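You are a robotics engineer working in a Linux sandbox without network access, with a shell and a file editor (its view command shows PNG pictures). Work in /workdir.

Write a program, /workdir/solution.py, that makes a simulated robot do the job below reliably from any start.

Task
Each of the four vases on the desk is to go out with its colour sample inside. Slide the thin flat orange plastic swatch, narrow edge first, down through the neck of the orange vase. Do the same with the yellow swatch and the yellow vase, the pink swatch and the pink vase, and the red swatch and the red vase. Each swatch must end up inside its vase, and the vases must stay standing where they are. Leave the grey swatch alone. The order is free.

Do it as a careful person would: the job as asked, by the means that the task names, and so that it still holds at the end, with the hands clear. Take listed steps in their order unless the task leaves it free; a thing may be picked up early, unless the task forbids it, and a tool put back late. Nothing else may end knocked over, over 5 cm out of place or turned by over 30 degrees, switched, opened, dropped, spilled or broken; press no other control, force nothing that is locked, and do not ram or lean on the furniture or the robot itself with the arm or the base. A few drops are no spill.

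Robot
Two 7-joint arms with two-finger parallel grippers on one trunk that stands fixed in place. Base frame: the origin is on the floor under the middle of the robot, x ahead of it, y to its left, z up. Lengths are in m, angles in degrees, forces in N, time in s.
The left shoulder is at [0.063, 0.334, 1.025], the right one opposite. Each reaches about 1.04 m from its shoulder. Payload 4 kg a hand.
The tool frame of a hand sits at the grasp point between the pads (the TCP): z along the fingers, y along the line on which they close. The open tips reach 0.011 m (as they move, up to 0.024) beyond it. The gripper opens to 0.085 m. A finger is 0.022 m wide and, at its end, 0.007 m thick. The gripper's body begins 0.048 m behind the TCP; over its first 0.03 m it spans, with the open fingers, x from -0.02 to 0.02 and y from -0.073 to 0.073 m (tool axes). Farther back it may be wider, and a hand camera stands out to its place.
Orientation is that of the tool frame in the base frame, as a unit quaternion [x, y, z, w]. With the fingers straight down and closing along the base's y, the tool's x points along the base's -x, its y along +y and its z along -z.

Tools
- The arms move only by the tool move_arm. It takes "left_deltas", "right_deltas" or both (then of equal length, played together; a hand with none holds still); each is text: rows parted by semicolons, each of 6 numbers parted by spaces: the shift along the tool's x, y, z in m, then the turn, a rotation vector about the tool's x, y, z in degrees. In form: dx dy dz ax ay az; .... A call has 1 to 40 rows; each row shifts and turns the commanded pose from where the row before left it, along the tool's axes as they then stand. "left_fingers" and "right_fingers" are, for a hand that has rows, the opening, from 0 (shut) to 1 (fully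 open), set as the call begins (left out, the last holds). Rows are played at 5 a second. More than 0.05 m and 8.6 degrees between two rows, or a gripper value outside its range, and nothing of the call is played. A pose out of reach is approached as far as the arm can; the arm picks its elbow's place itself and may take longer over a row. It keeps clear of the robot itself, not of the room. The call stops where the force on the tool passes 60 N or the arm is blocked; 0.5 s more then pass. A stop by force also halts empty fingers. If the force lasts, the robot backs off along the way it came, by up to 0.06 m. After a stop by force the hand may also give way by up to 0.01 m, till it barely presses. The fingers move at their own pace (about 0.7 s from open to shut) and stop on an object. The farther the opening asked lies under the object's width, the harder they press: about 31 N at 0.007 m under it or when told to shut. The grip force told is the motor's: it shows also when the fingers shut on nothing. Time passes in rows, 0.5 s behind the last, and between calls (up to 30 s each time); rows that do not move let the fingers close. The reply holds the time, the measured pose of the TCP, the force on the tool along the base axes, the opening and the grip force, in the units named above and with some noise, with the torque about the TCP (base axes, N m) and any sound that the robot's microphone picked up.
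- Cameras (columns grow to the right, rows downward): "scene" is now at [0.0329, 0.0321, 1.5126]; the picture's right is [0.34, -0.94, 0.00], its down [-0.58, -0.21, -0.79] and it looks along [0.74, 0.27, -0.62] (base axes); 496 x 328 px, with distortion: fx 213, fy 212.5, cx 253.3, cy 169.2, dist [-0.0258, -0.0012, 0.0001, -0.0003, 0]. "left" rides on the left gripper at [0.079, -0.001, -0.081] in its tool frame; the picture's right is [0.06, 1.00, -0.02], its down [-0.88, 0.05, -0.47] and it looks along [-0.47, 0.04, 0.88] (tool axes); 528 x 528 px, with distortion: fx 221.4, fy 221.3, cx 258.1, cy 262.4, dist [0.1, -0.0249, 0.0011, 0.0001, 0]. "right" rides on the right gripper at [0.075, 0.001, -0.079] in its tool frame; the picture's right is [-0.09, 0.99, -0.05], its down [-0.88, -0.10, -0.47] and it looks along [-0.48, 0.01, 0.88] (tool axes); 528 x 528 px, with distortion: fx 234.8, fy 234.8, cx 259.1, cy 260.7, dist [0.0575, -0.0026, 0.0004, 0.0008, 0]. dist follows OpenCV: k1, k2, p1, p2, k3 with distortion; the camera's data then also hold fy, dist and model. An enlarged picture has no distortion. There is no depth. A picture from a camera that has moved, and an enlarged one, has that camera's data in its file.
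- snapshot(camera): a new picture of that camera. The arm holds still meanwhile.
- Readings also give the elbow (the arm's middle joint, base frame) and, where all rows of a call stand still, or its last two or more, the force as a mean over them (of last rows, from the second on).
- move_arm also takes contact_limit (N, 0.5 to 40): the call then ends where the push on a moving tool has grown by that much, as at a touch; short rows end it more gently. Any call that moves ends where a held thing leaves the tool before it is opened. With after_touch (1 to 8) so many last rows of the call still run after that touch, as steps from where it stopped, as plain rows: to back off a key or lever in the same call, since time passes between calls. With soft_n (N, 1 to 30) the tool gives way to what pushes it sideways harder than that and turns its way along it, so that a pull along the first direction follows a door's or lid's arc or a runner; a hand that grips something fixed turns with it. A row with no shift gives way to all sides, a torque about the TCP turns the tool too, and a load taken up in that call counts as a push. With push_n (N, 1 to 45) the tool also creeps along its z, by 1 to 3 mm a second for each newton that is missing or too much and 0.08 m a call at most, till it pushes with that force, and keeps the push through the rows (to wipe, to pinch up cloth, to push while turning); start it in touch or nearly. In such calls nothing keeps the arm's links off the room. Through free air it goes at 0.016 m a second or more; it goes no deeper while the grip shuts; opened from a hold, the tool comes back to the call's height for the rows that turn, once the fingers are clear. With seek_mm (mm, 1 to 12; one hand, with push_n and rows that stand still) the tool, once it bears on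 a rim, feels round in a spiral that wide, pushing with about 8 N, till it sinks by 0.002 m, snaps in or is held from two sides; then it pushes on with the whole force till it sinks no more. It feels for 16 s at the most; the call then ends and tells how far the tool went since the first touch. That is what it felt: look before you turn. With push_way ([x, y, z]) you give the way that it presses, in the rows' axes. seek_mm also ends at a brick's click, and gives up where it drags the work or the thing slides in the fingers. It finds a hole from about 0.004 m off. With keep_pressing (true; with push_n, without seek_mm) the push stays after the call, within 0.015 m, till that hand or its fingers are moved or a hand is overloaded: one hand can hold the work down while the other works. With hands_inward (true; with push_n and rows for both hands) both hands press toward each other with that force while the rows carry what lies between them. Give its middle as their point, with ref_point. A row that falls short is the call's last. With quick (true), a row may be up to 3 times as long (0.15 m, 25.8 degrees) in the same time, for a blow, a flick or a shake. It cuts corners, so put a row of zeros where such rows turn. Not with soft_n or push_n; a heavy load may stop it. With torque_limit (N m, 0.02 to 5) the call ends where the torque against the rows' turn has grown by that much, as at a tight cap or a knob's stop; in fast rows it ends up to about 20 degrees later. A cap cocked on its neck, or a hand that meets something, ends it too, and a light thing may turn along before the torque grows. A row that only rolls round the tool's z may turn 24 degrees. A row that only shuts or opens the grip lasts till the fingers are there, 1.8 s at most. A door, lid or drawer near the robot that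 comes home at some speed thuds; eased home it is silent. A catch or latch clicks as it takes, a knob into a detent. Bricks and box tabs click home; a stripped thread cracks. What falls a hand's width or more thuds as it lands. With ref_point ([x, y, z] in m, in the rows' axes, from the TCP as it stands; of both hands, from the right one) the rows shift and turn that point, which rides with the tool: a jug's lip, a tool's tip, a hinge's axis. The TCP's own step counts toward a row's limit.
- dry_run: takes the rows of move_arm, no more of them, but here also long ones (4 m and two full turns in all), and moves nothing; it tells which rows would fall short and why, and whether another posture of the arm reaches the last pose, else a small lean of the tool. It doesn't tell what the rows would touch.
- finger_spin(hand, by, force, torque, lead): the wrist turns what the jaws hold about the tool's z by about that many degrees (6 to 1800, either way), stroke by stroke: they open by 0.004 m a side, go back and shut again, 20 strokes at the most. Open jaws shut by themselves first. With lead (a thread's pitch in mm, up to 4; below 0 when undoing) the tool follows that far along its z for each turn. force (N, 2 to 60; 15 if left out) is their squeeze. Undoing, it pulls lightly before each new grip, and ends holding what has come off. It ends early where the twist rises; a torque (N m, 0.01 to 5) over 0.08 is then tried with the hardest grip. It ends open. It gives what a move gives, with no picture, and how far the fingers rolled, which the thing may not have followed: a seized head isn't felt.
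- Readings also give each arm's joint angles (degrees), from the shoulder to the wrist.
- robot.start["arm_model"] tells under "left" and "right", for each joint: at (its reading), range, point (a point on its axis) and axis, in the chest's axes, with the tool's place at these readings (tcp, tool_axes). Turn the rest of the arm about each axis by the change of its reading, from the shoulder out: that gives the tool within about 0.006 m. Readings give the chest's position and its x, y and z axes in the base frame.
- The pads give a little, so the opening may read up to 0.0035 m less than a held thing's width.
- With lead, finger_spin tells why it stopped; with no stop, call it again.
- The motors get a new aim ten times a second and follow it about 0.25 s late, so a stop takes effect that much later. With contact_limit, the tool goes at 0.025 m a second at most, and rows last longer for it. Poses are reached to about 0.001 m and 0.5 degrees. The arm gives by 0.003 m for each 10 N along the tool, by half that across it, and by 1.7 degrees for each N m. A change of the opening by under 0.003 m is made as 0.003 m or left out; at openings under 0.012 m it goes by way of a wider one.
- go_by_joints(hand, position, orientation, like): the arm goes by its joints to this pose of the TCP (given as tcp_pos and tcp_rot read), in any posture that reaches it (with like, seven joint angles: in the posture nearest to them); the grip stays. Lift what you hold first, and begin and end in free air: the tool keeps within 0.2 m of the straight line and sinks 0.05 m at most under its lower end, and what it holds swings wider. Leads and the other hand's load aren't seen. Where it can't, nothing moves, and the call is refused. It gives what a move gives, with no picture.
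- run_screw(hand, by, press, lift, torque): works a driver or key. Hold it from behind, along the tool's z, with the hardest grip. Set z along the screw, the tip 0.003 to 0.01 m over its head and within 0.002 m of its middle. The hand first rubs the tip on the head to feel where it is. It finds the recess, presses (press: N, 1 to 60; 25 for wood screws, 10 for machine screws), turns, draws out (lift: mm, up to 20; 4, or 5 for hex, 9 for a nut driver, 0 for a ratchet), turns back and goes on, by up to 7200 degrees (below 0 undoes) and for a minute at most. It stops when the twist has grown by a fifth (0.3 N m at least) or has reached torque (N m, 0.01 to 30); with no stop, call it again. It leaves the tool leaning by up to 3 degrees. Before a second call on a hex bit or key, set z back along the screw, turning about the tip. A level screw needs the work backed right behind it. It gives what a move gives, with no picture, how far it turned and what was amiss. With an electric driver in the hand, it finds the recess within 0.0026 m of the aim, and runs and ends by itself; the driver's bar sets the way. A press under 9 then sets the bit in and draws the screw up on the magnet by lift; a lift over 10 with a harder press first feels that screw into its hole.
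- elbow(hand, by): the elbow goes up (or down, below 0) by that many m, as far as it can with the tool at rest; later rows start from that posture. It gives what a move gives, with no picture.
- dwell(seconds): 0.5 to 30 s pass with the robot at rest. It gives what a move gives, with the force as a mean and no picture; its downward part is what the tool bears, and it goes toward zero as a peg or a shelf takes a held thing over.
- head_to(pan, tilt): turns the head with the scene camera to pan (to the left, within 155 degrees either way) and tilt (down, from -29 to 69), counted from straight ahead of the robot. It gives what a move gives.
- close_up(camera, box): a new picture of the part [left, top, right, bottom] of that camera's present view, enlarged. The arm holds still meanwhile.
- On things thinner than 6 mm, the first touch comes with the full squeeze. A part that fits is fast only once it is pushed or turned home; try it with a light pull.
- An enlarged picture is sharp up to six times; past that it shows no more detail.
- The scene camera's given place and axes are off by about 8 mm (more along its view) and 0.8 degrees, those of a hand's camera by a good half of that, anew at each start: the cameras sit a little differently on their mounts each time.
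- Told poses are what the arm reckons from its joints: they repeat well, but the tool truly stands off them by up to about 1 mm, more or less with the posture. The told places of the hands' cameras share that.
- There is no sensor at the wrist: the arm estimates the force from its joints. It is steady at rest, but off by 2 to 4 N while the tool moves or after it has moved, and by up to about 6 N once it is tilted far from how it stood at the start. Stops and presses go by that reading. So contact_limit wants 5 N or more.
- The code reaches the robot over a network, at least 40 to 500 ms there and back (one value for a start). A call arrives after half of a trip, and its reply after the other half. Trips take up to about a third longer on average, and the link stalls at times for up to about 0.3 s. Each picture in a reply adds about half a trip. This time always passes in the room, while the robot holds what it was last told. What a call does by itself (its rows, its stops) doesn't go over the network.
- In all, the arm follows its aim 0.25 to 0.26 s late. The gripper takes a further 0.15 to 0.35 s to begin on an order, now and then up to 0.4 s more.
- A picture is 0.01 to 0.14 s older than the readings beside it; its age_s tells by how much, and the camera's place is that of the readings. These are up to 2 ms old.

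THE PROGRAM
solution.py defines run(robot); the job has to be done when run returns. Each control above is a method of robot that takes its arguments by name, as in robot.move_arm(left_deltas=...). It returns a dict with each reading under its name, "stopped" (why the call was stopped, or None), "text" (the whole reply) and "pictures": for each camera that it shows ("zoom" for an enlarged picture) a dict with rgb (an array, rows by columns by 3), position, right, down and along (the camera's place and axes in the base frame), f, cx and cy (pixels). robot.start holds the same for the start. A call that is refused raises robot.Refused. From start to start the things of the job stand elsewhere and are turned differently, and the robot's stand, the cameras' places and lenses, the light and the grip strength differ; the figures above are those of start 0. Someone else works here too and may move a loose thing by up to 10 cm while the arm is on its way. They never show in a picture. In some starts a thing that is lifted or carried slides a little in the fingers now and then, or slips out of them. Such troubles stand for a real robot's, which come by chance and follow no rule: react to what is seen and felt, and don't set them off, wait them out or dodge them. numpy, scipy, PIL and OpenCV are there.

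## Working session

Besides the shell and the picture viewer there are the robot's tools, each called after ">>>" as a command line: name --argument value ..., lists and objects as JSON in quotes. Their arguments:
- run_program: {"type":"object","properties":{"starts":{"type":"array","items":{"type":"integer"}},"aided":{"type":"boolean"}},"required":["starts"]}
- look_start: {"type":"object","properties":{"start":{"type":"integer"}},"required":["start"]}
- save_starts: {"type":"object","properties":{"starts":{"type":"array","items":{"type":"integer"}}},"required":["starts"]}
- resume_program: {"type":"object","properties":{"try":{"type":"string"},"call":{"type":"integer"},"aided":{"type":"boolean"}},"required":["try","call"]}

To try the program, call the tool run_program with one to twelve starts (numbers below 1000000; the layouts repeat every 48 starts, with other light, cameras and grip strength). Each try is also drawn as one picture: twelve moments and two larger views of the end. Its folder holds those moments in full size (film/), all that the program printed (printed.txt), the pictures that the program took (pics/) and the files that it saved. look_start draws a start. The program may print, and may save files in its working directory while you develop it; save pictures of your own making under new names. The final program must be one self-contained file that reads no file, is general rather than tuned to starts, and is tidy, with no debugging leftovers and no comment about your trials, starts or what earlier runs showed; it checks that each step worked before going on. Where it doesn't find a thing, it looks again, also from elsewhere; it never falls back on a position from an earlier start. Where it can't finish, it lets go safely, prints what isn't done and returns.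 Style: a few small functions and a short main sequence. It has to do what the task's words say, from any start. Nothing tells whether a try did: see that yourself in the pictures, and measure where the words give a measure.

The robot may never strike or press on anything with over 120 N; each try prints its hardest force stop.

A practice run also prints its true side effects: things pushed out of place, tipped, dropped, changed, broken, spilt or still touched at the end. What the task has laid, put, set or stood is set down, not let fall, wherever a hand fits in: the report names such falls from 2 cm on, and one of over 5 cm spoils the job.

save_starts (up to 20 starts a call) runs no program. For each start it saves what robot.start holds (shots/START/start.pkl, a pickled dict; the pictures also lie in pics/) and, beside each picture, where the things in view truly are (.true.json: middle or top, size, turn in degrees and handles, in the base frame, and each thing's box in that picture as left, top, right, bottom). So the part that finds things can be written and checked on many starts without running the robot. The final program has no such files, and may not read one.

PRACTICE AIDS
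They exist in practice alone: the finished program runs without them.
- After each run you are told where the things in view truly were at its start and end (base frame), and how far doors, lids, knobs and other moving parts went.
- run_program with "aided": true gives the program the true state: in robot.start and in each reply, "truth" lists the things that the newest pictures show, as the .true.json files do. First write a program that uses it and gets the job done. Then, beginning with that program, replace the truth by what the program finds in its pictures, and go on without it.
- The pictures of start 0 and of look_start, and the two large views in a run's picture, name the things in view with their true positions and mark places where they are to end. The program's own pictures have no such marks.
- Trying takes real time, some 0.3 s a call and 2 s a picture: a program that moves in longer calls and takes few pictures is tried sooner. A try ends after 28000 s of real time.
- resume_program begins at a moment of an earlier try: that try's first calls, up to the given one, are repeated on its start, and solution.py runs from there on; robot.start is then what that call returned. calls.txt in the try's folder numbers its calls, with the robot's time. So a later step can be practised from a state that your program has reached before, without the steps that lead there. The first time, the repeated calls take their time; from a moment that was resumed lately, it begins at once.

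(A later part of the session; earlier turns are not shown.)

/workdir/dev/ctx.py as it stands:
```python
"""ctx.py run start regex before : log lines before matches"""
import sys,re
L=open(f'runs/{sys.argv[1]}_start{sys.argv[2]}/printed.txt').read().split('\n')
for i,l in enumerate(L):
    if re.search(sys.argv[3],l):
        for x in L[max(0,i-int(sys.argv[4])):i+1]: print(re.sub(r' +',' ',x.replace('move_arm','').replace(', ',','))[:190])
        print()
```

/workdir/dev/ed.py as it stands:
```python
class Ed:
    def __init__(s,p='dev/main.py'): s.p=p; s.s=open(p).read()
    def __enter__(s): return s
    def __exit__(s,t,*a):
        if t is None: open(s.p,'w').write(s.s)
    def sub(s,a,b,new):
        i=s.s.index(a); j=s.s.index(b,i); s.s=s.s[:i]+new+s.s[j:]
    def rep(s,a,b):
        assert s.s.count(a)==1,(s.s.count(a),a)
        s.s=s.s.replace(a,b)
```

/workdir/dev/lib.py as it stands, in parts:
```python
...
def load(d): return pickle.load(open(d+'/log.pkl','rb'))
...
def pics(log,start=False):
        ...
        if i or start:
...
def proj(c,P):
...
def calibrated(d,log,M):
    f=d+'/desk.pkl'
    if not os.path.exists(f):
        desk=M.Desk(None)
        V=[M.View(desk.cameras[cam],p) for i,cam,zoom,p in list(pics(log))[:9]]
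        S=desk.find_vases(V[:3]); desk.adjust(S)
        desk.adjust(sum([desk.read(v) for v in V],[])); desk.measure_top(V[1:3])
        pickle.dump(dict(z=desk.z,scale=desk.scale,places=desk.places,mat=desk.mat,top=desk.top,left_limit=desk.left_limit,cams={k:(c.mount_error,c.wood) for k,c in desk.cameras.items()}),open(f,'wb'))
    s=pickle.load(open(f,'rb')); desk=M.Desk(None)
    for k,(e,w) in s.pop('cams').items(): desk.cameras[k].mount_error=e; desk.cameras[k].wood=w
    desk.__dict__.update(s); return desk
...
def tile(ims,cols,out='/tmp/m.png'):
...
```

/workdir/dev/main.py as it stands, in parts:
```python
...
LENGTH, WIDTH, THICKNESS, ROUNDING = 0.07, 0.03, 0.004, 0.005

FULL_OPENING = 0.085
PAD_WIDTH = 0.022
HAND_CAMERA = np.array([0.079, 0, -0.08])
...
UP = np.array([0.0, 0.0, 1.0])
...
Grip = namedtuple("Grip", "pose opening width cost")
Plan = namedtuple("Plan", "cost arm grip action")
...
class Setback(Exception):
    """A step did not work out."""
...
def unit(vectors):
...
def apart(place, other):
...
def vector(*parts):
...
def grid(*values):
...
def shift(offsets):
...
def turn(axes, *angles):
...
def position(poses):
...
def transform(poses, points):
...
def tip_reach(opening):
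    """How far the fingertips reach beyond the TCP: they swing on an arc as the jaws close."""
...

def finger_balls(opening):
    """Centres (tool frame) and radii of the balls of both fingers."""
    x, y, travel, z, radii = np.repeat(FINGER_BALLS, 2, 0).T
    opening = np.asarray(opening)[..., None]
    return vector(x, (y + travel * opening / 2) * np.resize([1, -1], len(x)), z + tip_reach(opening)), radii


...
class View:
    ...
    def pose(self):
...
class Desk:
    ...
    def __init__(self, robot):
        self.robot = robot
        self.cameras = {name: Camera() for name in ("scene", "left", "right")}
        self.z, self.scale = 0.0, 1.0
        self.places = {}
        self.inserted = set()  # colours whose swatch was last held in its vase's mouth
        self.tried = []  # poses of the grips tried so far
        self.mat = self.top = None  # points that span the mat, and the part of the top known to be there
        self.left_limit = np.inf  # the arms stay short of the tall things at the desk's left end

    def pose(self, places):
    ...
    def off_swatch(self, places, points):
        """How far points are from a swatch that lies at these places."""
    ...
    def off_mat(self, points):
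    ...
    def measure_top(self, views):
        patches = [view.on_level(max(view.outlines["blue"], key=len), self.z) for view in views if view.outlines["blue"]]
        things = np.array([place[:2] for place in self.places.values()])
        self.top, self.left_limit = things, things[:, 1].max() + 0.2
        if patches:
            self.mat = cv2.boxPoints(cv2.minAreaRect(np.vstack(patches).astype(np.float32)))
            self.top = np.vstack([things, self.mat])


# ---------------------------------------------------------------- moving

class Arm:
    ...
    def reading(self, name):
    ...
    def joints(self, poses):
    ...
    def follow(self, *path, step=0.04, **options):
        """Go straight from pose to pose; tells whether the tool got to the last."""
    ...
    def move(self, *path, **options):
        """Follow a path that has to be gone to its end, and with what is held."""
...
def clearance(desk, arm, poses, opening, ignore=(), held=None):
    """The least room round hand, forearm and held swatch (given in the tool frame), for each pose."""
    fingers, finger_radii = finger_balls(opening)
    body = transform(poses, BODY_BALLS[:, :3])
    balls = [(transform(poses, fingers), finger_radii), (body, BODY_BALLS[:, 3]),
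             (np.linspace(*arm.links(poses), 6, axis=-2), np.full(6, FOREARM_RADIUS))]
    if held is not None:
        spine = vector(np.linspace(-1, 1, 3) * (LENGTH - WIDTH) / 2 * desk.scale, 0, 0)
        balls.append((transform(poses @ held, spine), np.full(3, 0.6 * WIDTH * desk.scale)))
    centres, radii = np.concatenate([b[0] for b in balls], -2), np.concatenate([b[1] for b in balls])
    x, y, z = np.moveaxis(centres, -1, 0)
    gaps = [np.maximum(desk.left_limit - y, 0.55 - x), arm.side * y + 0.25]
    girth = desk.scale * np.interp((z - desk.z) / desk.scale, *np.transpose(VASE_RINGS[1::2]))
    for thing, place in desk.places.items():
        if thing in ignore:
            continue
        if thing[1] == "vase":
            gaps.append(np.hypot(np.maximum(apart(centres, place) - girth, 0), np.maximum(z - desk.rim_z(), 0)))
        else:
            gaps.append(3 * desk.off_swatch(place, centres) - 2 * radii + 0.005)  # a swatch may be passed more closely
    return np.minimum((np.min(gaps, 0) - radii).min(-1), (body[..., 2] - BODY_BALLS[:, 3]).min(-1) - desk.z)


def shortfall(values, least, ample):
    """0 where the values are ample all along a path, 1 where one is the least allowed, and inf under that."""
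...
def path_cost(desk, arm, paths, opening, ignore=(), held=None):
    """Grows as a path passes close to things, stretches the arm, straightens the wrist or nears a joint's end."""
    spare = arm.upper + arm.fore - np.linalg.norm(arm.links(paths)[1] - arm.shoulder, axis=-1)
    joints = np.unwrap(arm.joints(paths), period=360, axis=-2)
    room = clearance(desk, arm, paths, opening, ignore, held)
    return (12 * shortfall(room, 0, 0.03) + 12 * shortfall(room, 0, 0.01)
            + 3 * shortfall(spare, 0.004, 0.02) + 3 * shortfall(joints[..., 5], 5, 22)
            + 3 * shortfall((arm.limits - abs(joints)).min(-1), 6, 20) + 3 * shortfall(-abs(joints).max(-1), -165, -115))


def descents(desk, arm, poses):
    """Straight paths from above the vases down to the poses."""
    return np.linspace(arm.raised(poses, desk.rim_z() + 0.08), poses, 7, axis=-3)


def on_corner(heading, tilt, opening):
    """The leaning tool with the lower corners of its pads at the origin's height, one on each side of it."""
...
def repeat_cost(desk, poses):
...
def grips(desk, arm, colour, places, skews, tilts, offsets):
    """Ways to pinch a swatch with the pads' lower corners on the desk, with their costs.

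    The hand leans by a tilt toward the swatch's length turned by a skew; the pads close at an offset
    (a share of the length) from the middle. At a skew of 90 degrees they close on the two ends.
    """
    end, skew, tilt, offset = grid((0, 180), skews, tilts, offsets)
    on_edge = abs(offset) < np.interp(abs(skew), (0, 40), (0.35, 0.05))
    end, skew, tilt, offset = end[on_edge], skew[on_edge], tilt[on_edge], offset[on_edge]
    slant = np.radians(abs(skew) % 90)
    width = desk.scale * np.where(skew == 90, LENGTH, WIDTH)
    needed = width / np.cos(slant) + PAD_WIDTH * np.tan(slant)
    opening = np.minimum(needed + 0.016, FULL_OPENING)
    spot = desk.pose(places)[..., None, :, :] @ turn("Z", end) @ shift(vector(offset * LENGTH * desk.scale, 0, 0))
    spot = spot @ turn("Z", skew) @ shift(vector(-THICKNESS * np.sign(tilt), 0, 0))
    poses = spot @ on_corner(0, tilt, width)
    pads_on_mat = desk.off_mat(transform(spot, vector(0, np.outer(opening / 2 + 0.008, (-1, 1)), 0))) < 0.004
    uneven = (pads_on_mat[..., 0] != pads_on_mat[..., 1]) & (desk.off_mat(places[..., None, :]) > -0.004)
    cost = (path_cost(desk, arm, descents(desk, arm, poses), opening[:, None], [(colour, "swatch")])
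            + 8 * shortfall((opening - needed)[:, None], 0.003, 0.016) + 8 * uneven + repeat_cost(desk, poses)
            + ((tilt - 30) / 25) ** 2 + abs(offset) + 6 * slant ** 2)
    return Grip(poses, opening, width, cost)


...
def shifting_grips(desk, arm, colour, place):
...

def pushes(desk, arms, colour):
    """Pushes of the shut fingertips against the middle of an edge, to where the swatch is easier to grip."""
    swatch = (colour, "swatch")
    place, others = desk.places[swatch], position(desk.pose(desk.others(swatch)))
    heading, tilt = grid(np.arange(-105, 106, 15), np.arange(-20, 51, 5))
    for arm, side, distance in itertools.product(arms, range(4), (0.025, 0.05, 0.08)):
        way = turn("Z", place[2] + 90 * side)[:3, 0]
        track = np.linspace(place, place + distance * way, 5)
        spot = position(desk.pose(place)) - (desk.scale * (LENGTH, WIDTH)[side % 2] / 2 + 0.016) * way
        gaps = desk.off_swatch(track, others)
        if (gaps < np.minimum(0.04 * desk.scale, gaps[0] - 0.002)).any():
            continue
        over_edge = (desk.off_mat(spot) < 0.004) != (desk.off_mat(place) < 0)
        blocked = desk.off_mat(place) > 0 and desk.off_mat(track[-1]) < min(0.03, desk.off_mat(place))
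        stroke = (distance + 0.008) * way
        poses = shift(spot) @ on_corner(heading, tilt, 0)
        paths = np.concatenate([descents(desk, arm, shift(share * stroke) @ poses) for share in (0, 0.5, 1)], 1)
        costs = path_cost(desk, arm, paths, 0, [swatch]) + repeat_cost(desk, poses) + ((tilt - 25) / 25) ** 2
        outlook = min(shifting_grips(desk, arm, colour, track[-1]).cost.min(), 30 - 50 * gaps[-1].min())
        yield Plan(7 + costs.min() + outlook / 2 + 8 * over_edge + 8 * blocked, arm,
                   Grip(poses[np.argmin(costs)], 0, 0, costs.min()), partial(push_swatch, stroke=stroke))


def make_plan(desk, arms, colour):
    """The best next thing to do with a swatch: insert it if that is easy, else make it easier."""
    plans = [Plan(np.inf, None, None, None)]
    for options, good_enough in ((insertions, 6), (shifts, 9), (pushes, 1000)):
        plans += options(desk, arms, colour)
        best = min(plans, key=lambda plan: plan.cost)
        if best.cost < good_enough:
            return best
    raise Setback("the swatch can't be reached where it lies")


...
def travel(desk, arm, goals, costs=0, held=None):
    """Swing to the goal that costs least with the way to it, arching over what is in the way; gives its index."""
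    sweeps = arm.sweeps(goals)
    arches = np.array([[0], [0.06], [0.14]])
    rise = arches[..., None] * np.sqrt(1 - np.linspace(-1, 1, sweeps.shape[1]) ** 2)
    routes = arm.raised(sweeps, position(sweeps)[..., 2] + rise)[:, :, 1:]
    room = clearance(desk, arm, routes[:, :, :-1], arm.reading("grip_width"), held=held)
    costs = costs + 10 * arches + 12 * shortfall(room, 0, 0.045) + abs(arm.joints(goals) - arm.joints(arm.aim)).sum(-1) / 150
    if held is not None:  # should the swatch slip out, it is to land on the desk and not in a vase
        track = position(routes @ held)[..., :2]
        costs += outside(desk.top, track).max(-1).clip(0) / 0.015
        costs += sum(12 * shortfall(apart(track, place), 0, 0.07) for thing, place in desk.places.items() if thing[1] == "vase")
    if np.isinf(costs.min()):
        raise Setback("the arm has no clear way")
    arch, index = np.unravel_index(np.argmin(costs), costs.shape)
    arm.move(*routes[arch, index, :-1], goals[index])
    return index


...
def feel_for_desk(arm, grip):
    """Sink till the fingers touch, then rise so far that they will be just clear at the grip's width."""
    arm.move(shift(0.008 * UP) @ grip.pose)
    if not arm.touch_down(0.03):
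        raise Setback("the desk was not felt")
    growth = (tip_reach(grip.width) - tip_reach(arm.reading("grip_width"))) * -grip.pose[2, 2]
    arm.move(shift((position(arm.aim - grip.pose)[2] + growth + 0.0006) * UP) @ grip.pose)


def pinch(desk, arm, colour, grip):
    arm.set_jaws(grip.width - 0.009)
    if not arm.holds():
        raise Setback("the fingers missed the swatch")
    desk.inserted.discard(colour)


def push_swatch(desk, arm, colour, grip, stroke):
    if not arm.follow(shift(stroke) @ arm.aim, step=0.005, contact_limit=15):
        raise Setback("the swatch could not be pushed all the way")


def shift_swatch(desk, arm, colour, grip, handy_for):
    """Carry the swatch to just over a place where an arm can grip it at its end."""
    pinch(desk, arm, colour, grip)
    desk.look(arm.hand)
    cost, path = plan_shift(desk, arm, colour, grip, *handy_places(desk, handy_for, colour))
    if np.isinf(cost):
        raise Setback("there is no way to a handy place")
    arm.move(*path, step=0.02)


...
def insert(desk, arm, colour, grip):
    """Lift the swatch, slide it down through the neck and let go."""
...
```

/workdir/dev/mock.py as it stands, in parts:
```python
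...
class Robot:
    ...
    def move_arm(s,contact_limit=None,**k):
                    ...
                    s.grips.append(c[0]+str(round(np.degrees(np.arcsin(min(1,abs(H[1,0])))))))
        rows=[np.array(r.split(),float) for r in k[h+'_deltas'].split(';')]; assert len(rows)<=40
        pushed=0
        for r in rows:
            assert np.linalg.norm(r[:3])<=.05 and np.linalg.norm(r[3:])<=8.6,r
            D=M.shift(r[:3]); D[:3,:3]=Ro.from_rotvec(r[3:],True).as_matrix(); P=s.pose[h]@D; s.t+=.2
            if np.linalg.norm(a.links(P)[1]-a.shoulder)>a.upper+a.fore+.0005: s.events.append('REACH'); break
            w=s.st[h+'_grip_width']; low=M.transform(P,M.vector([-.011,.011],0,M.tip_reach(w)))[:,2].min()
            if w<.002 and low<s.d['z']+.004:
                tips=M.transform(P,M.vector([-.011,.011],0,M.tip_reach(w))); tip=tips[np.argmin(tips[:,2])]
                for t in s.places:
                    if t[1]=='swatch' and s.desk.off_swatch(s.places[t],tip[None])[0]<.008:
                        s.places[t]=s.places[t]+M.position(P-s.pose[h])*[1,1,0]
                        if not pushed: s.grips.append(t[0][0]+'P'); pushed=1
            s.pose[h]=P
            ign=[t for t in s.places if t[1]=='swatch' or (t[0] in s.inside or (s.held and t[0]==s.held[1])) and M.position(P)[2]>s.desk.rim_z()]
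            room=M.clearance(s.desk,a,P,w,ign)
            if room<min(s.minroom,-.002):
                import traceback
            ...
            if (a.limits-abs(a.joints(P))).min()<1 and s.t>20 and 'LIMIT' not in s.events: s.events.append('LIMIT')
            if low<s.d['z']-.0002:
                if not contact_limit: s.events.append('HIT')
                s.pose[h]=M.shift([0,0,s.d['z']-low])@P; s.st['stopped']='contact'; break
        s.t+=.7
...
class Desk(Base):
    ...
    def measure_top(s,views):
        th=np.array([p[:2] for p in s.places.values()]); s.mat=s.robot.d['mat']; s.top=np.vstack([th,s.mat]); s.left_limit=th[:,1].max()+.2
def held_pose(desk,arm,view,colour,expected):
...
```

```bash
cd /workdir && python3 dev/ctx.py 011 2 "DRAG (pink|orange)" 8 | grep -v 'w 0.0[48]' | cut -c1-130; python3 dev/ctx.py 011 1 "DRAG (pink|red|orange)" 8 | grep -v 'w 0.0[48]' | cut -c1-130
```

```text
 #32 t=88.1 l [0.8787,0.2121,0.7503] [13 74 12 37 -9 45 -7] w 0.0 F [-0.4,1.5,1.3] n 2 
 #33 t=91.1 l [0.8794,0.2118,0.7438] [ 13 74 13 38 -11 44 -6] w 0.0 F [-0.6,0.8,1.1] n 22 stopped in row 11 (left hand): the force
 #34 t=92.2 l [0.8781,0.2139,0.7436] [ 13 74 13 38 -11 44 -6] w 0.0 F [0.1,-0.8,1.8] n 2 
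 #35 t=94.8 l [0.8491,0.1863,0.7421] [ 17 70 14 48 -11 39 -8] w 0.0 F [0.9,1.5,-1.2] n 9 
 #36 t=96.0 l [0.8496,0.1867,0.7621] [ 17 69 14 48 -10 40 -8] w 0.0 F [-0.2,2.1,-0.3] n 2 
DRAG pink 0 25 [-28. -28.] [0. 0. 0.]

 #64 t=144.2 r [0.8132,-0.2005,0.7496] [ 10 67 8 51 -22 45 36] w 0.0 F [1.0,-1.4,-0.5] n 2 
 #65 t=147.2 r [0.8141,-0.201,0.7408] [ 10 68 8 51 -22 44 36] w 0.0 F [-0.2,0.7,-0.3] n 22 stopped in row 11 (right hand): the for
 #66 t=148.4 r [0.8127,-0.1999,0.7406] [ 10 68 8 51 -22 45 35] w 0.0 F [-1.2,-0.6,0.7] n 2 
 #67 t=151.1 r [0.7847,-0.227,0.7406] [ 7 64 6 61 -22 39 40] w 0.0 F [1.0,2.0,0.3] n 9 
 #68 t=152.2 r [0.7843,-0.2274,0.76] [ 7 62 7 61 -22 41 39] w 0.0 F [1.0,-1.4,-2.9] n 2 
DRAG orange 30 20 [-28. -28.] [-30. -27. -0.]

 #32 t=87.6 l [0.8108,0.3902,0.8471] [ 6 62 15 44 1 61 -46] w 0.0 F [-1.2,0.7,0.9] n 2 
 #33 t=90.2 l [0.8108,0.3902,0.8419] [ 6 63 15 44 1 60 -46] w 0.0 F [-0.5,1.0,1.9] n 22 stopped in row 9 (left hand): the force on
 #34 t=91.3 l [0.811,0.3902,0.8419] [ 6 63 15 44 1 60 -46] w 0.0 F [-1.1,1.1,4.0] n 2 
 #35 t=94.1 l [0.8389,0.4178,0.8421] [ 2 69 15 30 0 67 -44] w 0.0 F [-2.7,-1.5,3.1] n 10 
 #36 t=95.2 l [0.839,0.4194,0.859] [ 2 68 15 28 0 70 -43] w 0.0 F [-0.4,0.9,-1.1] n 2 
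DRAG pink 45 20 [28. 28.] [24. 23. 0.]

 #51 t=119.4 l [0.7672,0.5507,0.847] [-38 60 -21 60 -17 45 70] w 0.0 F [0.4,1.2,1.7] n 2 
 #52 t=122.0 l [0.7672,0.5506,0.8412] [-38 60 -21 60 -17 44 70] w 0.0 F [0.6,-0.2,2.4] n 22 stopped in row 9 (left hand): the forc
 #53 t=123.1 l [0.7675,0.5507,0.8411] [-38 61 -21 60 -17 44 71] w 0.0 F [0.3,-0.5,4.3] n 2 
 #54 t=125.8 l [0.7952,0.5243,0.8413] [-34 62 -20 56 -16 45 67] w 0.0 F [-0.9,3.4,3.6] n 10 
 #55 t=126.9 l [0.7952,0.5223,0.8582] [-34 61 -20 55 -16 47 66] w 0.0 F [1.2,-0.4,-0.5] n 2 
DRAG red -30 35 [ 28. -28.] [ 25. -24. 0.]

 #71 t=154.0 r [0.8027,-0.1821,0.8472] [ 8 59 1 50 -10 53 27] w 0.0 F [-0.4,-0.2,-1.7] n 2 
 #72 t=156.9 r [0.8029,-0.1822,0.8389] [ 8 60 0 50 -10 52 27] w 0.0 F [-0.8,-0.5,0.7] n 22 stopped in row 11 (right hand): the for
 #73 t=158.0 r [0.8042,-0.1834,0.8389] [ 8 60 0 50 -10 52 27] w 0.0 F [0.4,0.1,2.9] n 2 
 #74 t=160.8 r [0.8441,-0.1834,0.8388] [ 8 68 1 33 -10 62 26] w 0.0 F [1.0,0.2,1.8] n 10 
 #75 t=161.9 r [0.8436,-0.1839,0.8572] [ 8 67 1 31 -10 64 25] w 0.0 F [0.1,-0.2,-0.8] n 2 
DRAG orange 30 20 [40. 0.] [40. -0. -1.]
```

```bash
cd /workdir && PYTHONPATH=dev python3 - <<'EOF'
from ed import Ed
with Ed() as e:
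    e.sub('''    room = clearance(desk, arm, paths, opening, ignore, held)
    return (12''','''def descents''','''    cost = 3 * (shortfall(spare, 0.004, 0.02) + shortfall(joints[..., 5], 5, 22)
                + shortfall((arm.limits - abs(joints)).min(-1), 6, 20) + shortfall(-abs(joints).max(-1), -165, -115))
    possible = np.isfinite(cost)
    room = clearance(desk, arm, paths[possible], np.broadcast_to(opening, cost.shape)[possible, None], ignore, held)
    cost[possible] += 12 * (shortfall(room, 0, 0.03) + shortfall(room, 0, 0.01))
    return cost


''')
    e.rep('''    cost = (path_cost(desk, arm, descents(desk, arm, poses), opening[:, None], [(colour, "swatch")])
''','''    touching = shift(vector(0, 0, -closing_sink(poses, opening, width))) @ poses
    cost = (path_cost(desk, arm, descents(desk, arm, touching), opening, [(colour, "swatch")])
''')
    e.rep('''def finger_balls(opening):''','''def closing_sink(poses, opening, width):
    """How far the fingertips sink as the jaws close from an opening to a width."""
    return (tip_reach(opening) - tip_reach(width)) * poses[..., 2, 2]


def finger_balls(opening):''')
    e.sub('''    growth = (tip_reach(grip.width)''','''def pinch(''','''    rise = closing_sink(grip.pose, arm.reading("grip_width"), grip.width) + 0.0006
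    arm.move(shift((position(arm.aim - grip.pose)[2] + rise) * UP) @ grip.pose)


''')
    e.rep('routes[:, :, :-1], arm.reading','routes, arm.reading')
    e.sub('def pushes(desk','def make_plan','''def slides(desk, arms, colour):
    """Strokes of the shut fingertips, on top of a swatch or against an edge, to where it is easier to grip."""
    swatch = (colour, "swatch")
    place, others = desk.places[swatch], position(desk.pose(desk.others(swatch)))
    size, on_mat = desk.scale * np.array([LENGTH, WIDTH, THICKNESS]), desk.off_mat(place) < 0
    tops = transform(desk.pose(place), size * vector([-0.33, 0, 0.33], 0, 1))
    heading, tilt = grid(np.arange(-180, 180, 15), np.arange(-20, 51, 5))
    for arm, angle, distance in itertools.product(arms, range(0, 360, 45), (0.03, 0.06)):
        way = turn("Z", place[2] + angle)[:3, 0]
        track = np.linspace(place, place + distance * way, 5)
        gaps = desk.off_swatch(track, others)
        if (gaps < np.minimum(0.04 * desk.scale, gaps[0] - 0.002)).any():
            continue
        outlook = min(shifting_grips(desk, arm, colour, track[-1]).cost.min(), 40 - 200 * gaps[-1].min()) / 2
        outlook += 8 * (not on_mat and desk.off_mat(track[-1]) < min(0.03, desk.off_mat(place)))
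        contacts = [(top, 0.003, 8 * on_mat) for top in tops]  # a swatch may cling to the mat more than to the fingers
        if angle % 90 == 0:
            behind = tops[1] - size[2] * UP - (size[angle // 90 % 2] / 2 + 0.014) * way
            contacts.append((behind, 0, 1 + 8 * (on_mat != (desk.off_mat(behind) < 0.004))))
        for spot, press, doubt in contacts:
            poses = shift(spot) @ on_corner(heading, tilt, 0)
            paths = np.concatenate([descents(desk, arm, shift(part * distance * way) @ poses) for part in (0, 0.5, 1)], 1)
            costs = path_cost(desk, arm, paths, 0, [swatch]) + repeat_cost(desk, poses) + ((tilt - 25) / 25) ** 2
            yield Plan(7 + doubt + outlook + costs.min(), arm, Grip(poses[np.argmin(costs)], 0, 0, costs.min()),
                       partial(slide_swatch, press=press, stroke=distance * way))


''')
    e.rep('(pushes, 1000)','(slides, 1000)')
    e.sub('def push_swatch(','def shift_swatch','''def slide_swatch(desk, arm, colour, grip, press, stroke):
    pressing = shift(-press * UP) @ arm.aim
    if not arm.follow(pressing, shift(stroke) @ pressing, step=0.005, contact_limit=18):
        raise Setback("the swatch could not be slid all the way")


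''')
with Ed('dev/mock.py') as e:
    e.rep("if w<.002 and low<s.d['z']+.004:","""floor=s.d['z']
            if w<.002 and low<s.d['z']+.006:""")
    e.rep("                        if not pushed:","                        if s.desk.off_swatch(s.places[t],tip[None])[0]<.001: floor+=.004\n                        if not pushed and np.linalg.norm(M.position(P-s.pose[h])[:2])>.002:")
    e.rep("if low<s.d['z']-.0002:","if low<floor-(.0002 if (contact_limit or 0)<10 and floor==s.d['z'] or contact_limit==6 else .004):")
    e.rep("M.shift([0,0,s.d['z']-low])","M.shift([0,0,floor-low])")
EOF
export OMP_NUM_THREADS=1; (timeout 570 python3 dev/near.py "[0,25,6,*range(60,90)]" /tmp/m1.png > /tmp/a.txt 2>&1 & timeout 570 python3 dev/near.py "[37,43,54,*range(90,120)]" /tmp/m2.png > /tmp/b.txt 2>&1; wait); cat /tmp/a.txt /tmp/b.txt | cut -c1-200; python3 -c "
import cv2,numpy as np; cv2.imwrite('/tmp/m.png',np.vstack([cv2.imread(f'/tmp/m{i}.png') for i in (1,2)]))"
```

```text
25 22 False dist 55 cpu 5 room 148 {"the swatch can't be reached where it lies"} 
80 4 False dist 43 cpu 4 room 172 {"the swatch can't be reached where it lies"} 
[ 2 11 16  3  1]
105 13 False dist 47 cpu 6 room 166 {"the swatch can't be reached where it lies"} 
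[ 1 17 11  3  1]
```

View /tmp/m.png

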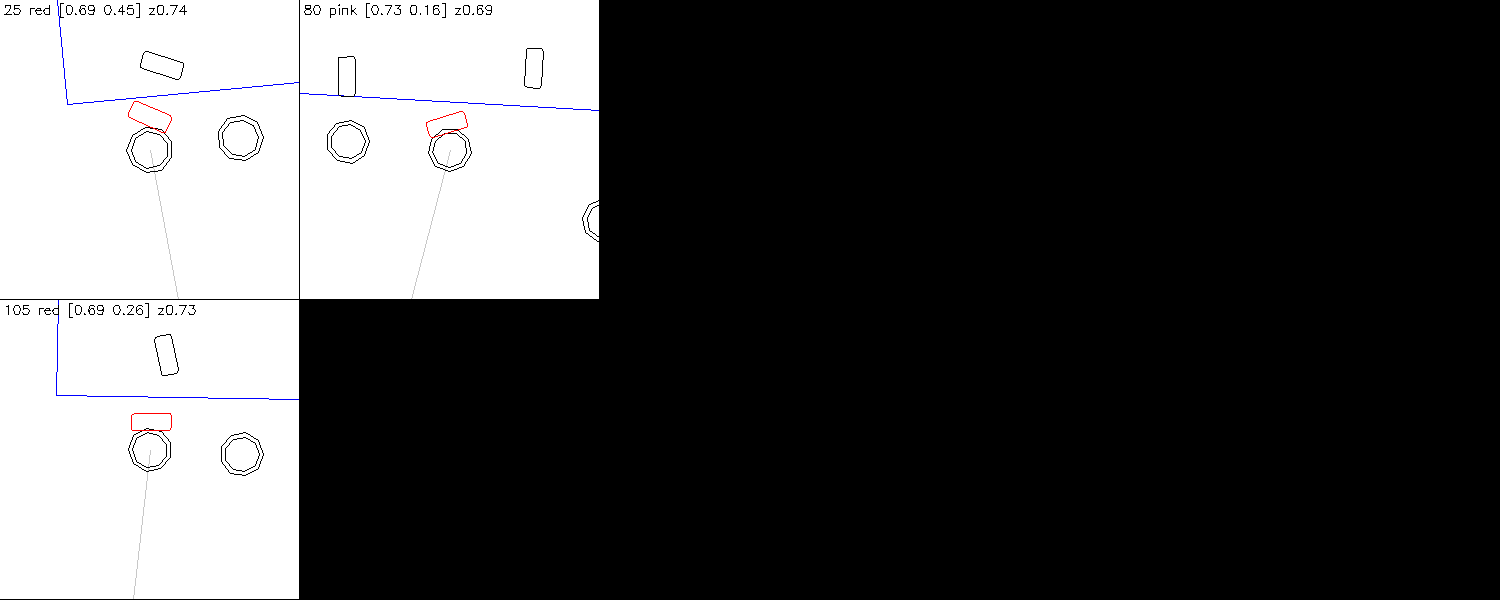

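```bash
cd /workdir && cat > dev/ortho.py <<'EOF'
import sys; sys.path.insert(0,'dev')
from lib import *
import main as M
ims=[]
for d in sys.argv[1:]:
    log=load(d); desk=calibrated(d,log,M); P=[p for i,c,z,p in list(pics(log))[:9] if c=='left']
    y0=desk.mat[:,1].max(); S=400
    X,Y=np.meshgrid(1.15-np.arange(300)/S,y0+.4-np.arange(250)/S,indexing='ij'); W=M.vector(X,Y,desk.z).reshape(-1,3); im=np.zeros((300,250,3),np.uint8)
    for p in (P[1],P[3],P[0]):
        uv=proj(p,W).reshape(300,250,2).astype('f4'); ok=(M.unit(W-p['position'])@p['along']>.55).reshape(300,250)&(uv>0).all(-1)&(uv[...,0]<527)&(uv[...,1]<400)
        im[ok]=cv2.remap(p['rgb'],uv[...,0],uv[...,1],1)[ok]
    im[:,int((y0+.4-desk.left_limit)*S)]=(255,0,0); im[::3,int(.28*S)]=(0,255,0); im[int(.6*S),::3]=(255,0,0)
    cv2.putText(im,d[-7:],(150,14),0,.5,(255,255,255)); ims.append(im)
tile(ims,6)
EOF
OMP_NUM_THREADS=1 python3 dev/ortho.py runs/009_start* runs/011_start* runs/008_start{12,20,24} runs/007*
```

```text
(no output)
```

View /tmp/m.png

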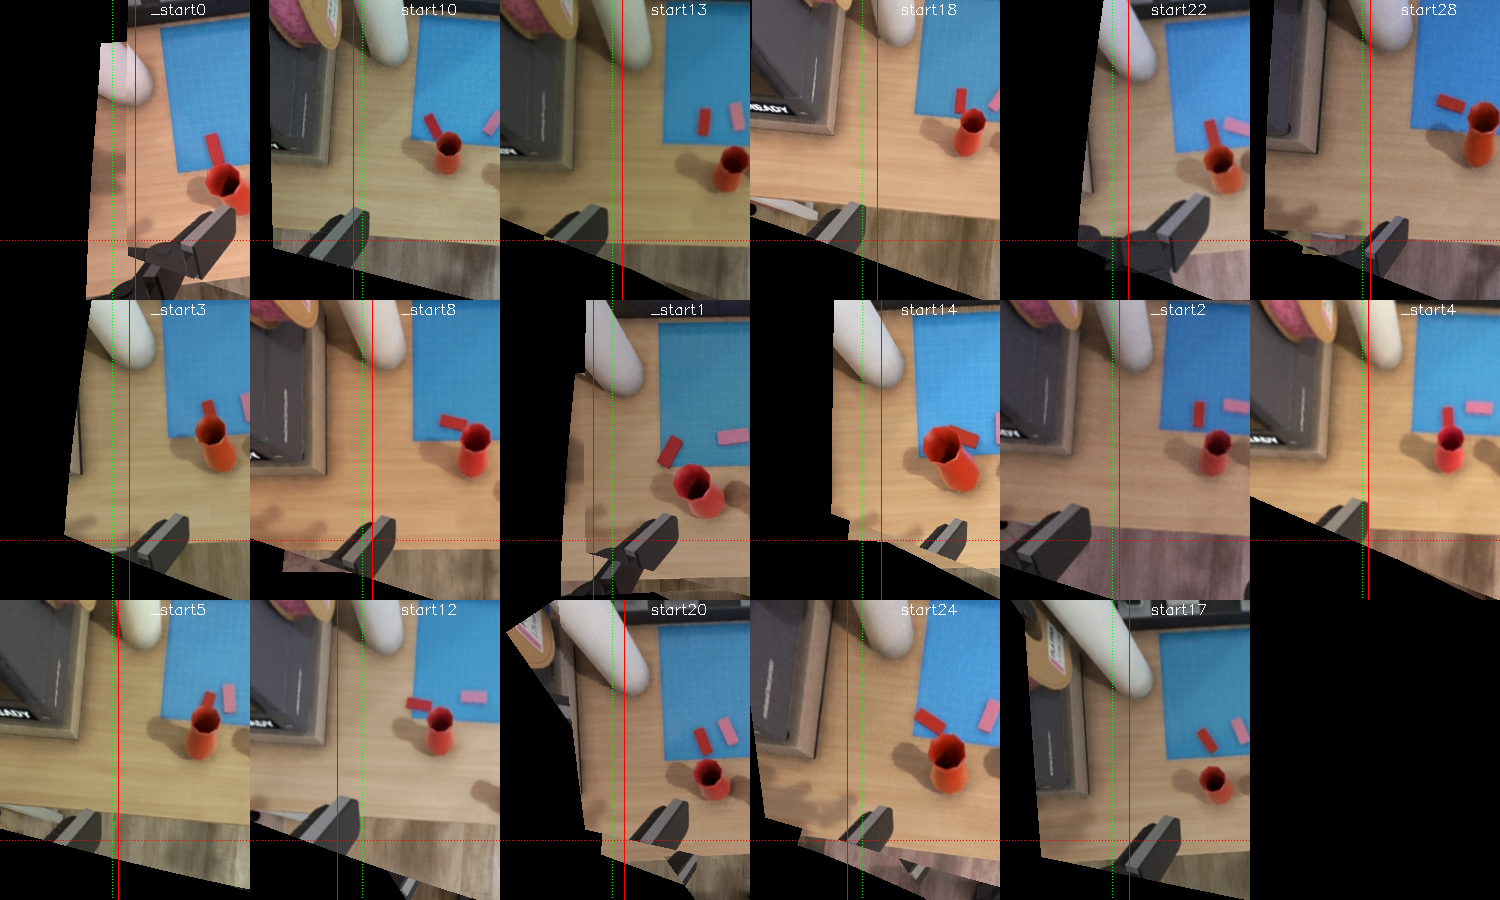

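```bash
cd /workdir && PYTHONPATH=dev python3 - <<'EOF'
from ed import Ed
with Ed() as e:
    e.rep('''        self.left_limit = np.inf  # the arms stay short of the tall things at the desk's left end
''','''        self.keep_out = []  # near right corners of the zones where tall things stand, left of the mat
''')
    e.sub('''        things = np.array([place[:2] for place in self.places.values()])''','''# ---------------------------------------------------------------- moving''','''        self.top = np.array([place[:2] for place in self.places.values()])
        corner = self.top.max(0)
        if patches:
            self.mat = cv2.boxPoints(cv2.minAreaRect(np.vstack(patches).astype(np.float32)))
            self.top = np.vstack([self.top, self.mat])
            corner = self.mat[np.argmax(self.mat @ (-1, 1))]
        self.keep_out = corner + TALL_THINGS


''')
    e.rep('''    gaps = [np.maximum(desk.left_limit - y, 0.55 - x), arm.side * y + 0.25]''','''    gaps = [arm.side * y + 0.25, *(np.maximum(near - x, right - y) for near, right in desk.keep_out)]''')
    e.rep('''
FULL_OPENING =''','''TALL_THINGS = np.array([(-0.17, 0.19), (0.16, 0.01)])  # where printer and paper roll begin, from the mat's near left corner

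FULL_OPENING =''')
    e.rep("size * vector([-0.33, 0, 0.33], 0, 1))","size * vector([0, -0.36, -0.36, 0.36, 0.36], [0, -0.25, 0.25, -0.25, 0.25], 1))")
    e.rep("behind = tops[1] -","behind = tops[0] -")
    e.rep("[(top, 0.003, 8 * on_mat) for top in tops]  # a swatch may cling to the mat more than to the fingers","[(top, 0.003, 8 * on_mat + 60 * apart(top, place)) for top in tops]  # a swatch clings to the mat")
with Ed('dev/mock.py') as e:
    e.rep("s.left_limit=th[:,1].max()+.2","s.keep_out=s.mat[np.argmax(s.mat@(-1,1))]+M.TALL_THINGS")
with Ed('dev/lib.py') as e:
    e.rep("left_limit=desk.left_limit","keep_out=desk.keep_out")
EOF
export OMP_NUM_THREADS=1; (timeout 570 python3 dev/near.py "[25,80,105]" /tmp/m1.png > /tmp/a.txt 2>&1;  timeout 500 python3 dev/mock.py q [1] >> /tmp/a.txt 2>&1 & timeout 500 python3 dev/mock.py - [0] > /tmp/b.txt 2>&1; wait); cat /tmp/a.txt /tmp/b.txt | cut -c1-200; cat dev/main.py dev/rec.py > solution.py
```

```text
80 4 False dist 43 cpu 6 room 172 {"the swatch can't be reached where it lies"} 
[1 0 0 1 1]
17 of 17
0 17 4 t 290 cpu 1 room 20 p0 r0 o0 y0 |  [] 
0 0 4 t 357 cpu 4 room 21 p0 r0 o0 o0 y90 y0 |  [] 
0 10 4 t 350 cpu 3 room 18 p0 r0 r0 o0 y0 y0 |  [] 
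0 12 4 t 394 cpu 9 room 13 p90 p0 r90 r0 o0 y0 y0 |  [] 
0 13 4 t 291 cpu 1 room 34 p0 r0 o0 y0 |  [] 
0 14 4 t 420 cpu 15 room 8 p0 rP r10 r0 o0 o0 y0 y0 |  [] 
0 18 4 t 410 cpu 9 room 14 p20 p0 r20 r0 o0 yP y0 y0 |  [] 
0 20 4 t 326 cpu 2 room 27 p0 r0 r0 o0 y0 |  [] 
0 22 4 t 349 cpu 7 room 10 p0 r0 r0 o0 yP y0 |  [] 
0 24 4 t 329 cpu 2 room 21 p0 r0 o0 y0 y0 |  [] 
0 28 4 t 387 cpu 5 room 8 p90 p0 r90 r0 o90 o0 y0 |  [] 
0 3 4 t 322 cpu 2 room 14 p0 r0 r0 o0 y0 |  [] 
0 8 4 t 355 cpu 3 room 19 p0 r90 r0 o0 y90 y0 |  [] 
0 1 4 t 353 cpu 4 room 23 p20 p0 r0 o0 y0 y0 |  [] 
0 2 4 t 319 cpu 2 room 14 p90 p0 r0 o0 y0 |  [] 
0 4 4 t 357 cpu 3 room 15 p50 p0 r0 r0 o0 y0 |  [] 
0 5 4 t 381 cpu 6 room 13 p0 rP r10 r0 o0 y0 y0 |  [] 
17 of 17
```

>>> run_program --starts '[14,5,4,2,1,18,13,22]' --aided true

```text
start 14: the program ran to its end; ended at 489 s after 252 calls; force stops 0; side effects: none; picture: runs/012_start14/film.png
truly, at the start (base frame, m): colour swatch middle [0.829, -0.15, 0.815], turned 7.0 degrees; printed vase middle [0.732, -0.241, 0.887], turned -83.0 degrees; colour swatch middle [0.794, -0.332, 0.815], turned -36.0 degrees; printed vase middle [0.603, -0.011, 0.887], turned -103.0 degrees; colour swatch middle [0.829, 0.395, 0.818], turned -179.0 degrees; printed vase middle [0.678, 0.272, 0.887], turned -12.0 degrees; colour swatch middle [0.808, 0.496, 0.818], turned -111.0 degrees; printed vase middle [0.703, 0.489, 0.887], turned 77.0 degrees
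truly, at the end (base frame, m): colour swatch middle [0.742, -0.246, 0.855], turned 145.0 degrees; printed vase middle [0.732, -0.241, 0.887], turned -83.0 degrees; printed vase middle [0.603, -0.011, 0.887], turned -103.0 degrees; printed vase middle [0.678, 0.272, 0.887], turned -12.0 degrees; colour swatch middle [0.711, 0.485, 0.857], turned -129.0 degrees; printed vase middle [0.704, 0.489, 0.887], turned 77.0 degrees
                                                                                                                                                                                                                                                                                                                                                                                                                                                                                                                                                                                                                                                                                                                                                                                                                                                                                                                                                                                                                                                                                                                                                                                                                                                                                                                                                                                                                                                                                                                                                                                                                                                                                                                                                                                                                                                                                                                                                                                                                                                  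                                                                                                                                                                                                                                                                                                                                                                                                                                                                                                                                                .

start 5: the program ran to its end; ended at 639 s after 360 calls; force stops 0; side effects: none; picture: runs/012_start5/film.png
truly, at the start (base frame, m): colour swatch middle [0.848, -0.313, 0.712], turned 175.0 degrees; printed vase middle [0.698, -0.38, 0.774], turned -83.0 degrees; colour swatch middle [0.801, -0.421, 0.712], turned 36.0 degrees; printed vase middle [0.688, -0.173, 0.774], turned -152.0 degrees; colour swatch middle [0.899, 0.21, 0.715], turned 3.0 degrees; printed vase middle [0.749, 0.091, 0.774], turned 5.0 degrees; colour swatch middle [0.883, 0.265, 0.715], turned -17.0 degrees; printed vase middle [0.775, 0.286, 0.774], turned 161.0 degrees
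truly, at the end (base frame, m): colour swatch middle [0.699, -0.375, 0.739], turned -106.0 degrees; printed vase middle [0.698, -0.379, 0.774], turned -84.0 degrees; colour swatch middle [0.691, -0.172, 0.739], turned -174.0 degrees; printed vase middle [0.687, -0.172, 0.774], turned -152.0 degrees; printed vase middle [0.749, 0.091, 0.774], turned 5.0 degrees; colour swatch middle [0.775, 0.282, 0.741], turned 80.0 degrees; printed vase middle [0.775, 0.285, 0.774], turned 161.0 degrees
                                                                                                                                                                                                                                                                                                                                                                                                                                                                                                                                                                                                                                                                                                                                                                                                                                                                                                                                                                                                                                                                                                                                                                                                                                                                                                                                                                                                                                                                                                                                                                                                                                                                                                                                                                                                                                                                                                                                                                                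                                                                                                                                                                                                                                                                                                                                                                                                                                                                                                                                                                                                                  .

start 4: the program ran to its end; ended at 492 s after 247 calls; force stops 0; side effects: none; picture: runs/012_start4/film.png
truly, at the start (base frame, m): colour swatch middle [0.835, -0.215, 0.695], turned 5.0 degrees; printed vase middle [0.734, -0.308, 0.754], turned -82.0 degrees; colour swatch middle [0.828, -0.392, 0.695], turned 62.0 degrees; printed vase middle [0.615, -0.099, 0.754], turned -149.0 degrees; colour swatch middle [0.886, 0.252, 0.698], turned 86.0 degrees; printed vase middle [0.734, 0.158, 0.754], turned 14.0 degrees; colour swatch middle [0.855, 0.33, 0.698], turned -177.0 degrees; printed vase middle [0.747, 0.329, 0.754], turned 82.0 degrees
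truly, at the end (base frame, m): printed vase middle [0.735, -0.308, 0.754], turned -81.0 degrees; colour swatch middle [0.617, -0.096, 0.721], turned -126.0 degrees; printed vase middle [0.614, -0.099, 0.754], turned -149.0 degrees; printed vase middle [0.732, 0.159, 0.754], turned 14.0 degrees; colour swatch middle [0.749, 0.327, 0.723], turned -44.0 degrees; printed vase middle [0.748, 0.329, 0.754], turned 82.0 degrees
truly, parts that move: upper file drawer slides from 0 (shut) to 314 (open) mm: 0 at the start, 0 to 0 on the way, 0 at the end
                                                                                                                                                                                                                                                                                                                                                                                                                                                                                                                                                                                                                                                                                                                                                                                                                                                                                                                                                                                                                                                                                                                                                                                                                                                                                                                                                                                                                                                                                                                                                                                                                                                                                                                                                                                                                                                                                                                  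                                                                                                                                                                                                                                                                                                                                                                                                                                                                                                                                                                                                                                                                                .

start 2: the program ran to its end; ended at 504 s after 251 calls; force stops 0; side effects: none; picture: runs/012_start2/film.png
truly, at the start (base frame, m): colour swatch middle [0.812, -0.203, 0.713], turned 157.0 degrees; printed vase middle [0.709, -0.353, 0.77], turned 10.0 degrees; colour swatch middle [0.811, -0.448, 0.713], turned -172.0 degrees; printed vase middle [0.59, -0.089, 0.77], turned -178.0 degrees; colour swatch middle [0.879, 0.215, 0.716], turned -99.0 degrees; printed vase middle [0.725, 0.125, 0.77], turned 4.0 degrees; colour swatch middle [0.859, 0.307, 0.716], turned 176.0 degrees; printed vase middle [0.731, 0.276, 0.77], turned -170.0 degrees
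truly, at the end (base frame, m): colour swatch middle [0.711, -0.356, 0.74], turned -33.0 degrees; printed vase middle [0.709, -0.354, 0.77], turned 10.0 degrees; printed vase middle [0.591, -0.089, 0.77], turned -178.0 degrees; colour swatch middle [0.725, 0.128, 0.74], turned -135.0 degrees; printed vase middle [0.724, 0.126, 0.77], turned 4.0 degrees; printed vase middle [0.733, 0.277, 0.77], turned -170.0 degrees
truly, parts that move: upper file drawer slides from 0 (shut) to 320 (open) mm: 0 at the start, 0 to 0 on the way, 0 at the end
                                                                                                                                                                                                                                                                                                                                                                                                                                                                                                                                                                                                                                                                                                                                                                                                                                                                                                                                                                                                                                                                                                                                                                                                                                                                                                                                                                                                                                                                                                                                                                                                                                                                                                                                                                                                                                                                                                                        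                                                                                                                                                                                                                                                                                                                                                                                                                                                                                                                                                                                                                                                                          .

start 1: the program ran to its end; ended at 475 s after 240 calls; force stops 0; side effects: none; picture: runs/012_start1/film.png
truly, at the start (base frame, m): colour swatch middle [0.801, -0.183, 0.81], turned -167.0 degrees; printed vase middle [0.647, -0.247, 0.879], turned -6.0 degrees; colour swatch middle [0.767, -0.282, 0.81], turned -141.0 degrees; printed vase middle [0.68, -0.043, 0.879], turned -102.0 degrees; colour swatch middle [0.809, 0.389, 0.813], turned -83.0 degrees; printed vase middle [0.621, 0.28, 0.879], turned 153.0 degrees; colour swatch middle [0.771, 0.547, 0.813], turned 152.0 degrees; printed vase middle [0.638, 0.448, 0.879], turned -16.0 degrees
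truly, at the end (base frame, m): colour swatch middle [0.65, -0.249, 0.84], turned -29.0 degrees; printed vase middle [0.646, -0.246, 0.879], turned -6.0 degrees; printed vase middle [0.68, -0.043, 0.879], turned -102.0 degrees; colour swatch middle [0.619, 0.281, 0.85], turned -112.0 degrees; printed vase middle [0.621, 0.28, 0.879], turned 153.0 degrees; colour swatch middle [0.643, 0.449, 0.84], turned 7.0 degrees; printed vase middle [0.639, 0.448, 0.879], turned -16.0 degrees
truly, parts that move: top white drawer slides from 0 (shut) to 383 (open) mm: 73.5 at the start, 73.5 to 73.5 on the way, 73.5 at the end
                                                                                                                                                                                                                                                                                                                                                                                                                                                                                                                                                                                                                                                                                                                                                                                                                                                                                                                                                                                                                                                                                                                                                                                                                                                                                                                                                                                                                                                                                                                                                                                                                                                                                                                                                                                                                                            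                                                                                                                                                                                                                                                                                                                                                                                                                                                                                                                                                                                                                                                                                                                                                      .

start 18: the program ran to its end; ended at 449 s after 234 calls; force stops 0; side effects: none; picture: runs/012_start18/film.png
truly, at the start (base frame, m): colour swatch middle [0.837, -0.253, 0.692], turned 7.0 degrees; printed vase middle [0.749, -0.342, 0.747], turned 173.0 degrees; colour swatch middle [0.837, -0.374, 0.692], turned 14.0 degrees; printed vase middle [0.761, -0.131, 0.747], turned -134.0 degrees; colour swatch middle [0.9, 0.183, 0.695], turned -35.0 degrees; printed vase middle [0.751, 0.106, 0.747], turned -95.0 degrees; printed vase middle [0.783, 0.267, 0.747], turned -115.0 degrees
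truly, at the end (base frame, m): colour swatch middle [0.749, -0.34, 0.718], turned -68.0 degrees; printed vase middle [0.75, -0.342, 0.747], turned 173.0 degrees; printed vase middle [0.761, -0.131, 0.747], turned -134.0 degrees; colour swatch middle [0.748, 0.104, 0.718], turned 46.0 degrees; printed vase middle [0.751, 0.105, 0.747], turned -95.0 degrees; colour swatch middle [0.782, 0.266, 0.724], turned -151.0 degrees; printed vase middle [0.783, 0.267, 0.747], turned -115.0 degrees
                                                                                                                                                                                                                                                                                                                                                                                                                                                                                                                                                                                                                                                                                                                                                                                                                                                                                                                                                                                                                                                                                                                                                                                                                                                                                                                                                                                                                                                                                                                                                                                                                                                                                                                                                                                                                                                                                                                                                                                 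                                                                                                                                                                                                                                                                                                                                                                                                                                                                                                                                                                                                                 .

start 13: the program ran to its end; ended at 353 s after 167 calls; force stops 0; side effects: none; picture: runs/012_start13/film.png
truly, at the start (base frame, m): colour swatch middle [0.817, -0.265, 0.728], turned 3.0 degrees; printed vase middle [0.631, -0.377, 0.787], turned -174.0 degrees; colour swatch middle [0.773, -0.497, 0.728], turned -149.0 degrees; printed vase middle [0.598, -0.133, 0.787], turned -82.0 degrees; colour swatch middle [0.852, 0.231, 0.731], turned 12.0 degrees; printed vase middle [0.688, 0.106, 0.787], turned -161.0 degrees; colour swatch middle [0.838, 0.311, 0.731], turned -5.0 degrees; printed vase middle [0.695, 0.259, 0.787], turned 98.0 degrees
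truly, at the end (base frame, m): colour swatch middle [0.63, -0.374, 0.755], turned -87.0 degrees; printed vase middle [0.63, -0.377, 0.787], turned -174.0 degrees; printed vase middle [0.597, -0.133, 0.787], turned -82.0 degrees; colour swatch middle [0.689, 0.101, 0.762], turned 8.0 degrees; printed vase middle [0.687, 0.106, 0.787], turned -161.0 degrees; colour swatch middle [0.693, 0.273, 0.762], turned -72.0 degrees; printed vase middle [0.696, 0.26, 0.787], turned 98.0 degrees
truly, parts that move: upper file drawer slides from 0 (shut) to 329 (open) mm: 0 at the start, 0 to 0 on the way, 0 at the end
                                                                                                                                                                                                                                                                                                                                                                                                                                                                                                                                                                                                                                                                                                                                                                                                                                                                                                                                                                                                                                                                                                                                                                                                                                                                                                                                                                                                                                                                                                                                                                                                                                                                                                                                                                                                                                                    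                                                                                                                                                                                                                                                                                                                                                                                                                                                                                                                                                                                                                                                                                                                                              .

start 22: the program ran to its end; ended at 462 s after 250 calls; force stops 0; side effects: none; picture: runs/012_start22/film.png
truly, at the start (base frame, m): colour swatch middle [0.86, -0.079, 0.744], turned 12.0 degrees; printed vase middle [0.752, -0.16, 0.807], turned -9.0 degrees; printed vase middle [0.665, 0.026, 0.807], turned -149.0 degrees; colour swatch middle [0.829, 0.428, 0.747], turned 72.0 degrees; printed vase middle [0.708, 0.298, 0.807], turned 3.0 degrees; colour swatch middle [0.812, 0.492, 0.747], turned 14.0 degrees; printed vase middle [0.689, 0.448, 0.807], turned 21.0 degrees
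truly, at the end (base frame, m): printed vase middle [0.753, -0.16, 0.807], turned -9.0 degrees; printed vase middle [0.664, 0.026, 0.807], turned -149.0 degrees; colour swatch middle [0.698, 0.294, 0.78], turned 38.0 degrees; printed vase middle [0.708, 0.298, 0.807], turned 3.0 degrees; colour swatch middle [0.68, 0.454, 0.781], turned 23.0 degrees; printed vase middle [0.688, 0.449, 0.807], turned 20.0 degrees
                                                                                                                                                                                                                                                                                                                                                                                                                                                                                                                                                                                                                                                                                                                                                                                                                                                                                                                                                                                                                                                                                                                                                                                                                                                                                                                                                                                                                                                                                                                                                                                                                                                                                                                                                                                                                                                                                                                                                                                                                                                             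                                                                                                                                                                                                                                                                                                                                                                                                                                                                                                                                     .
```

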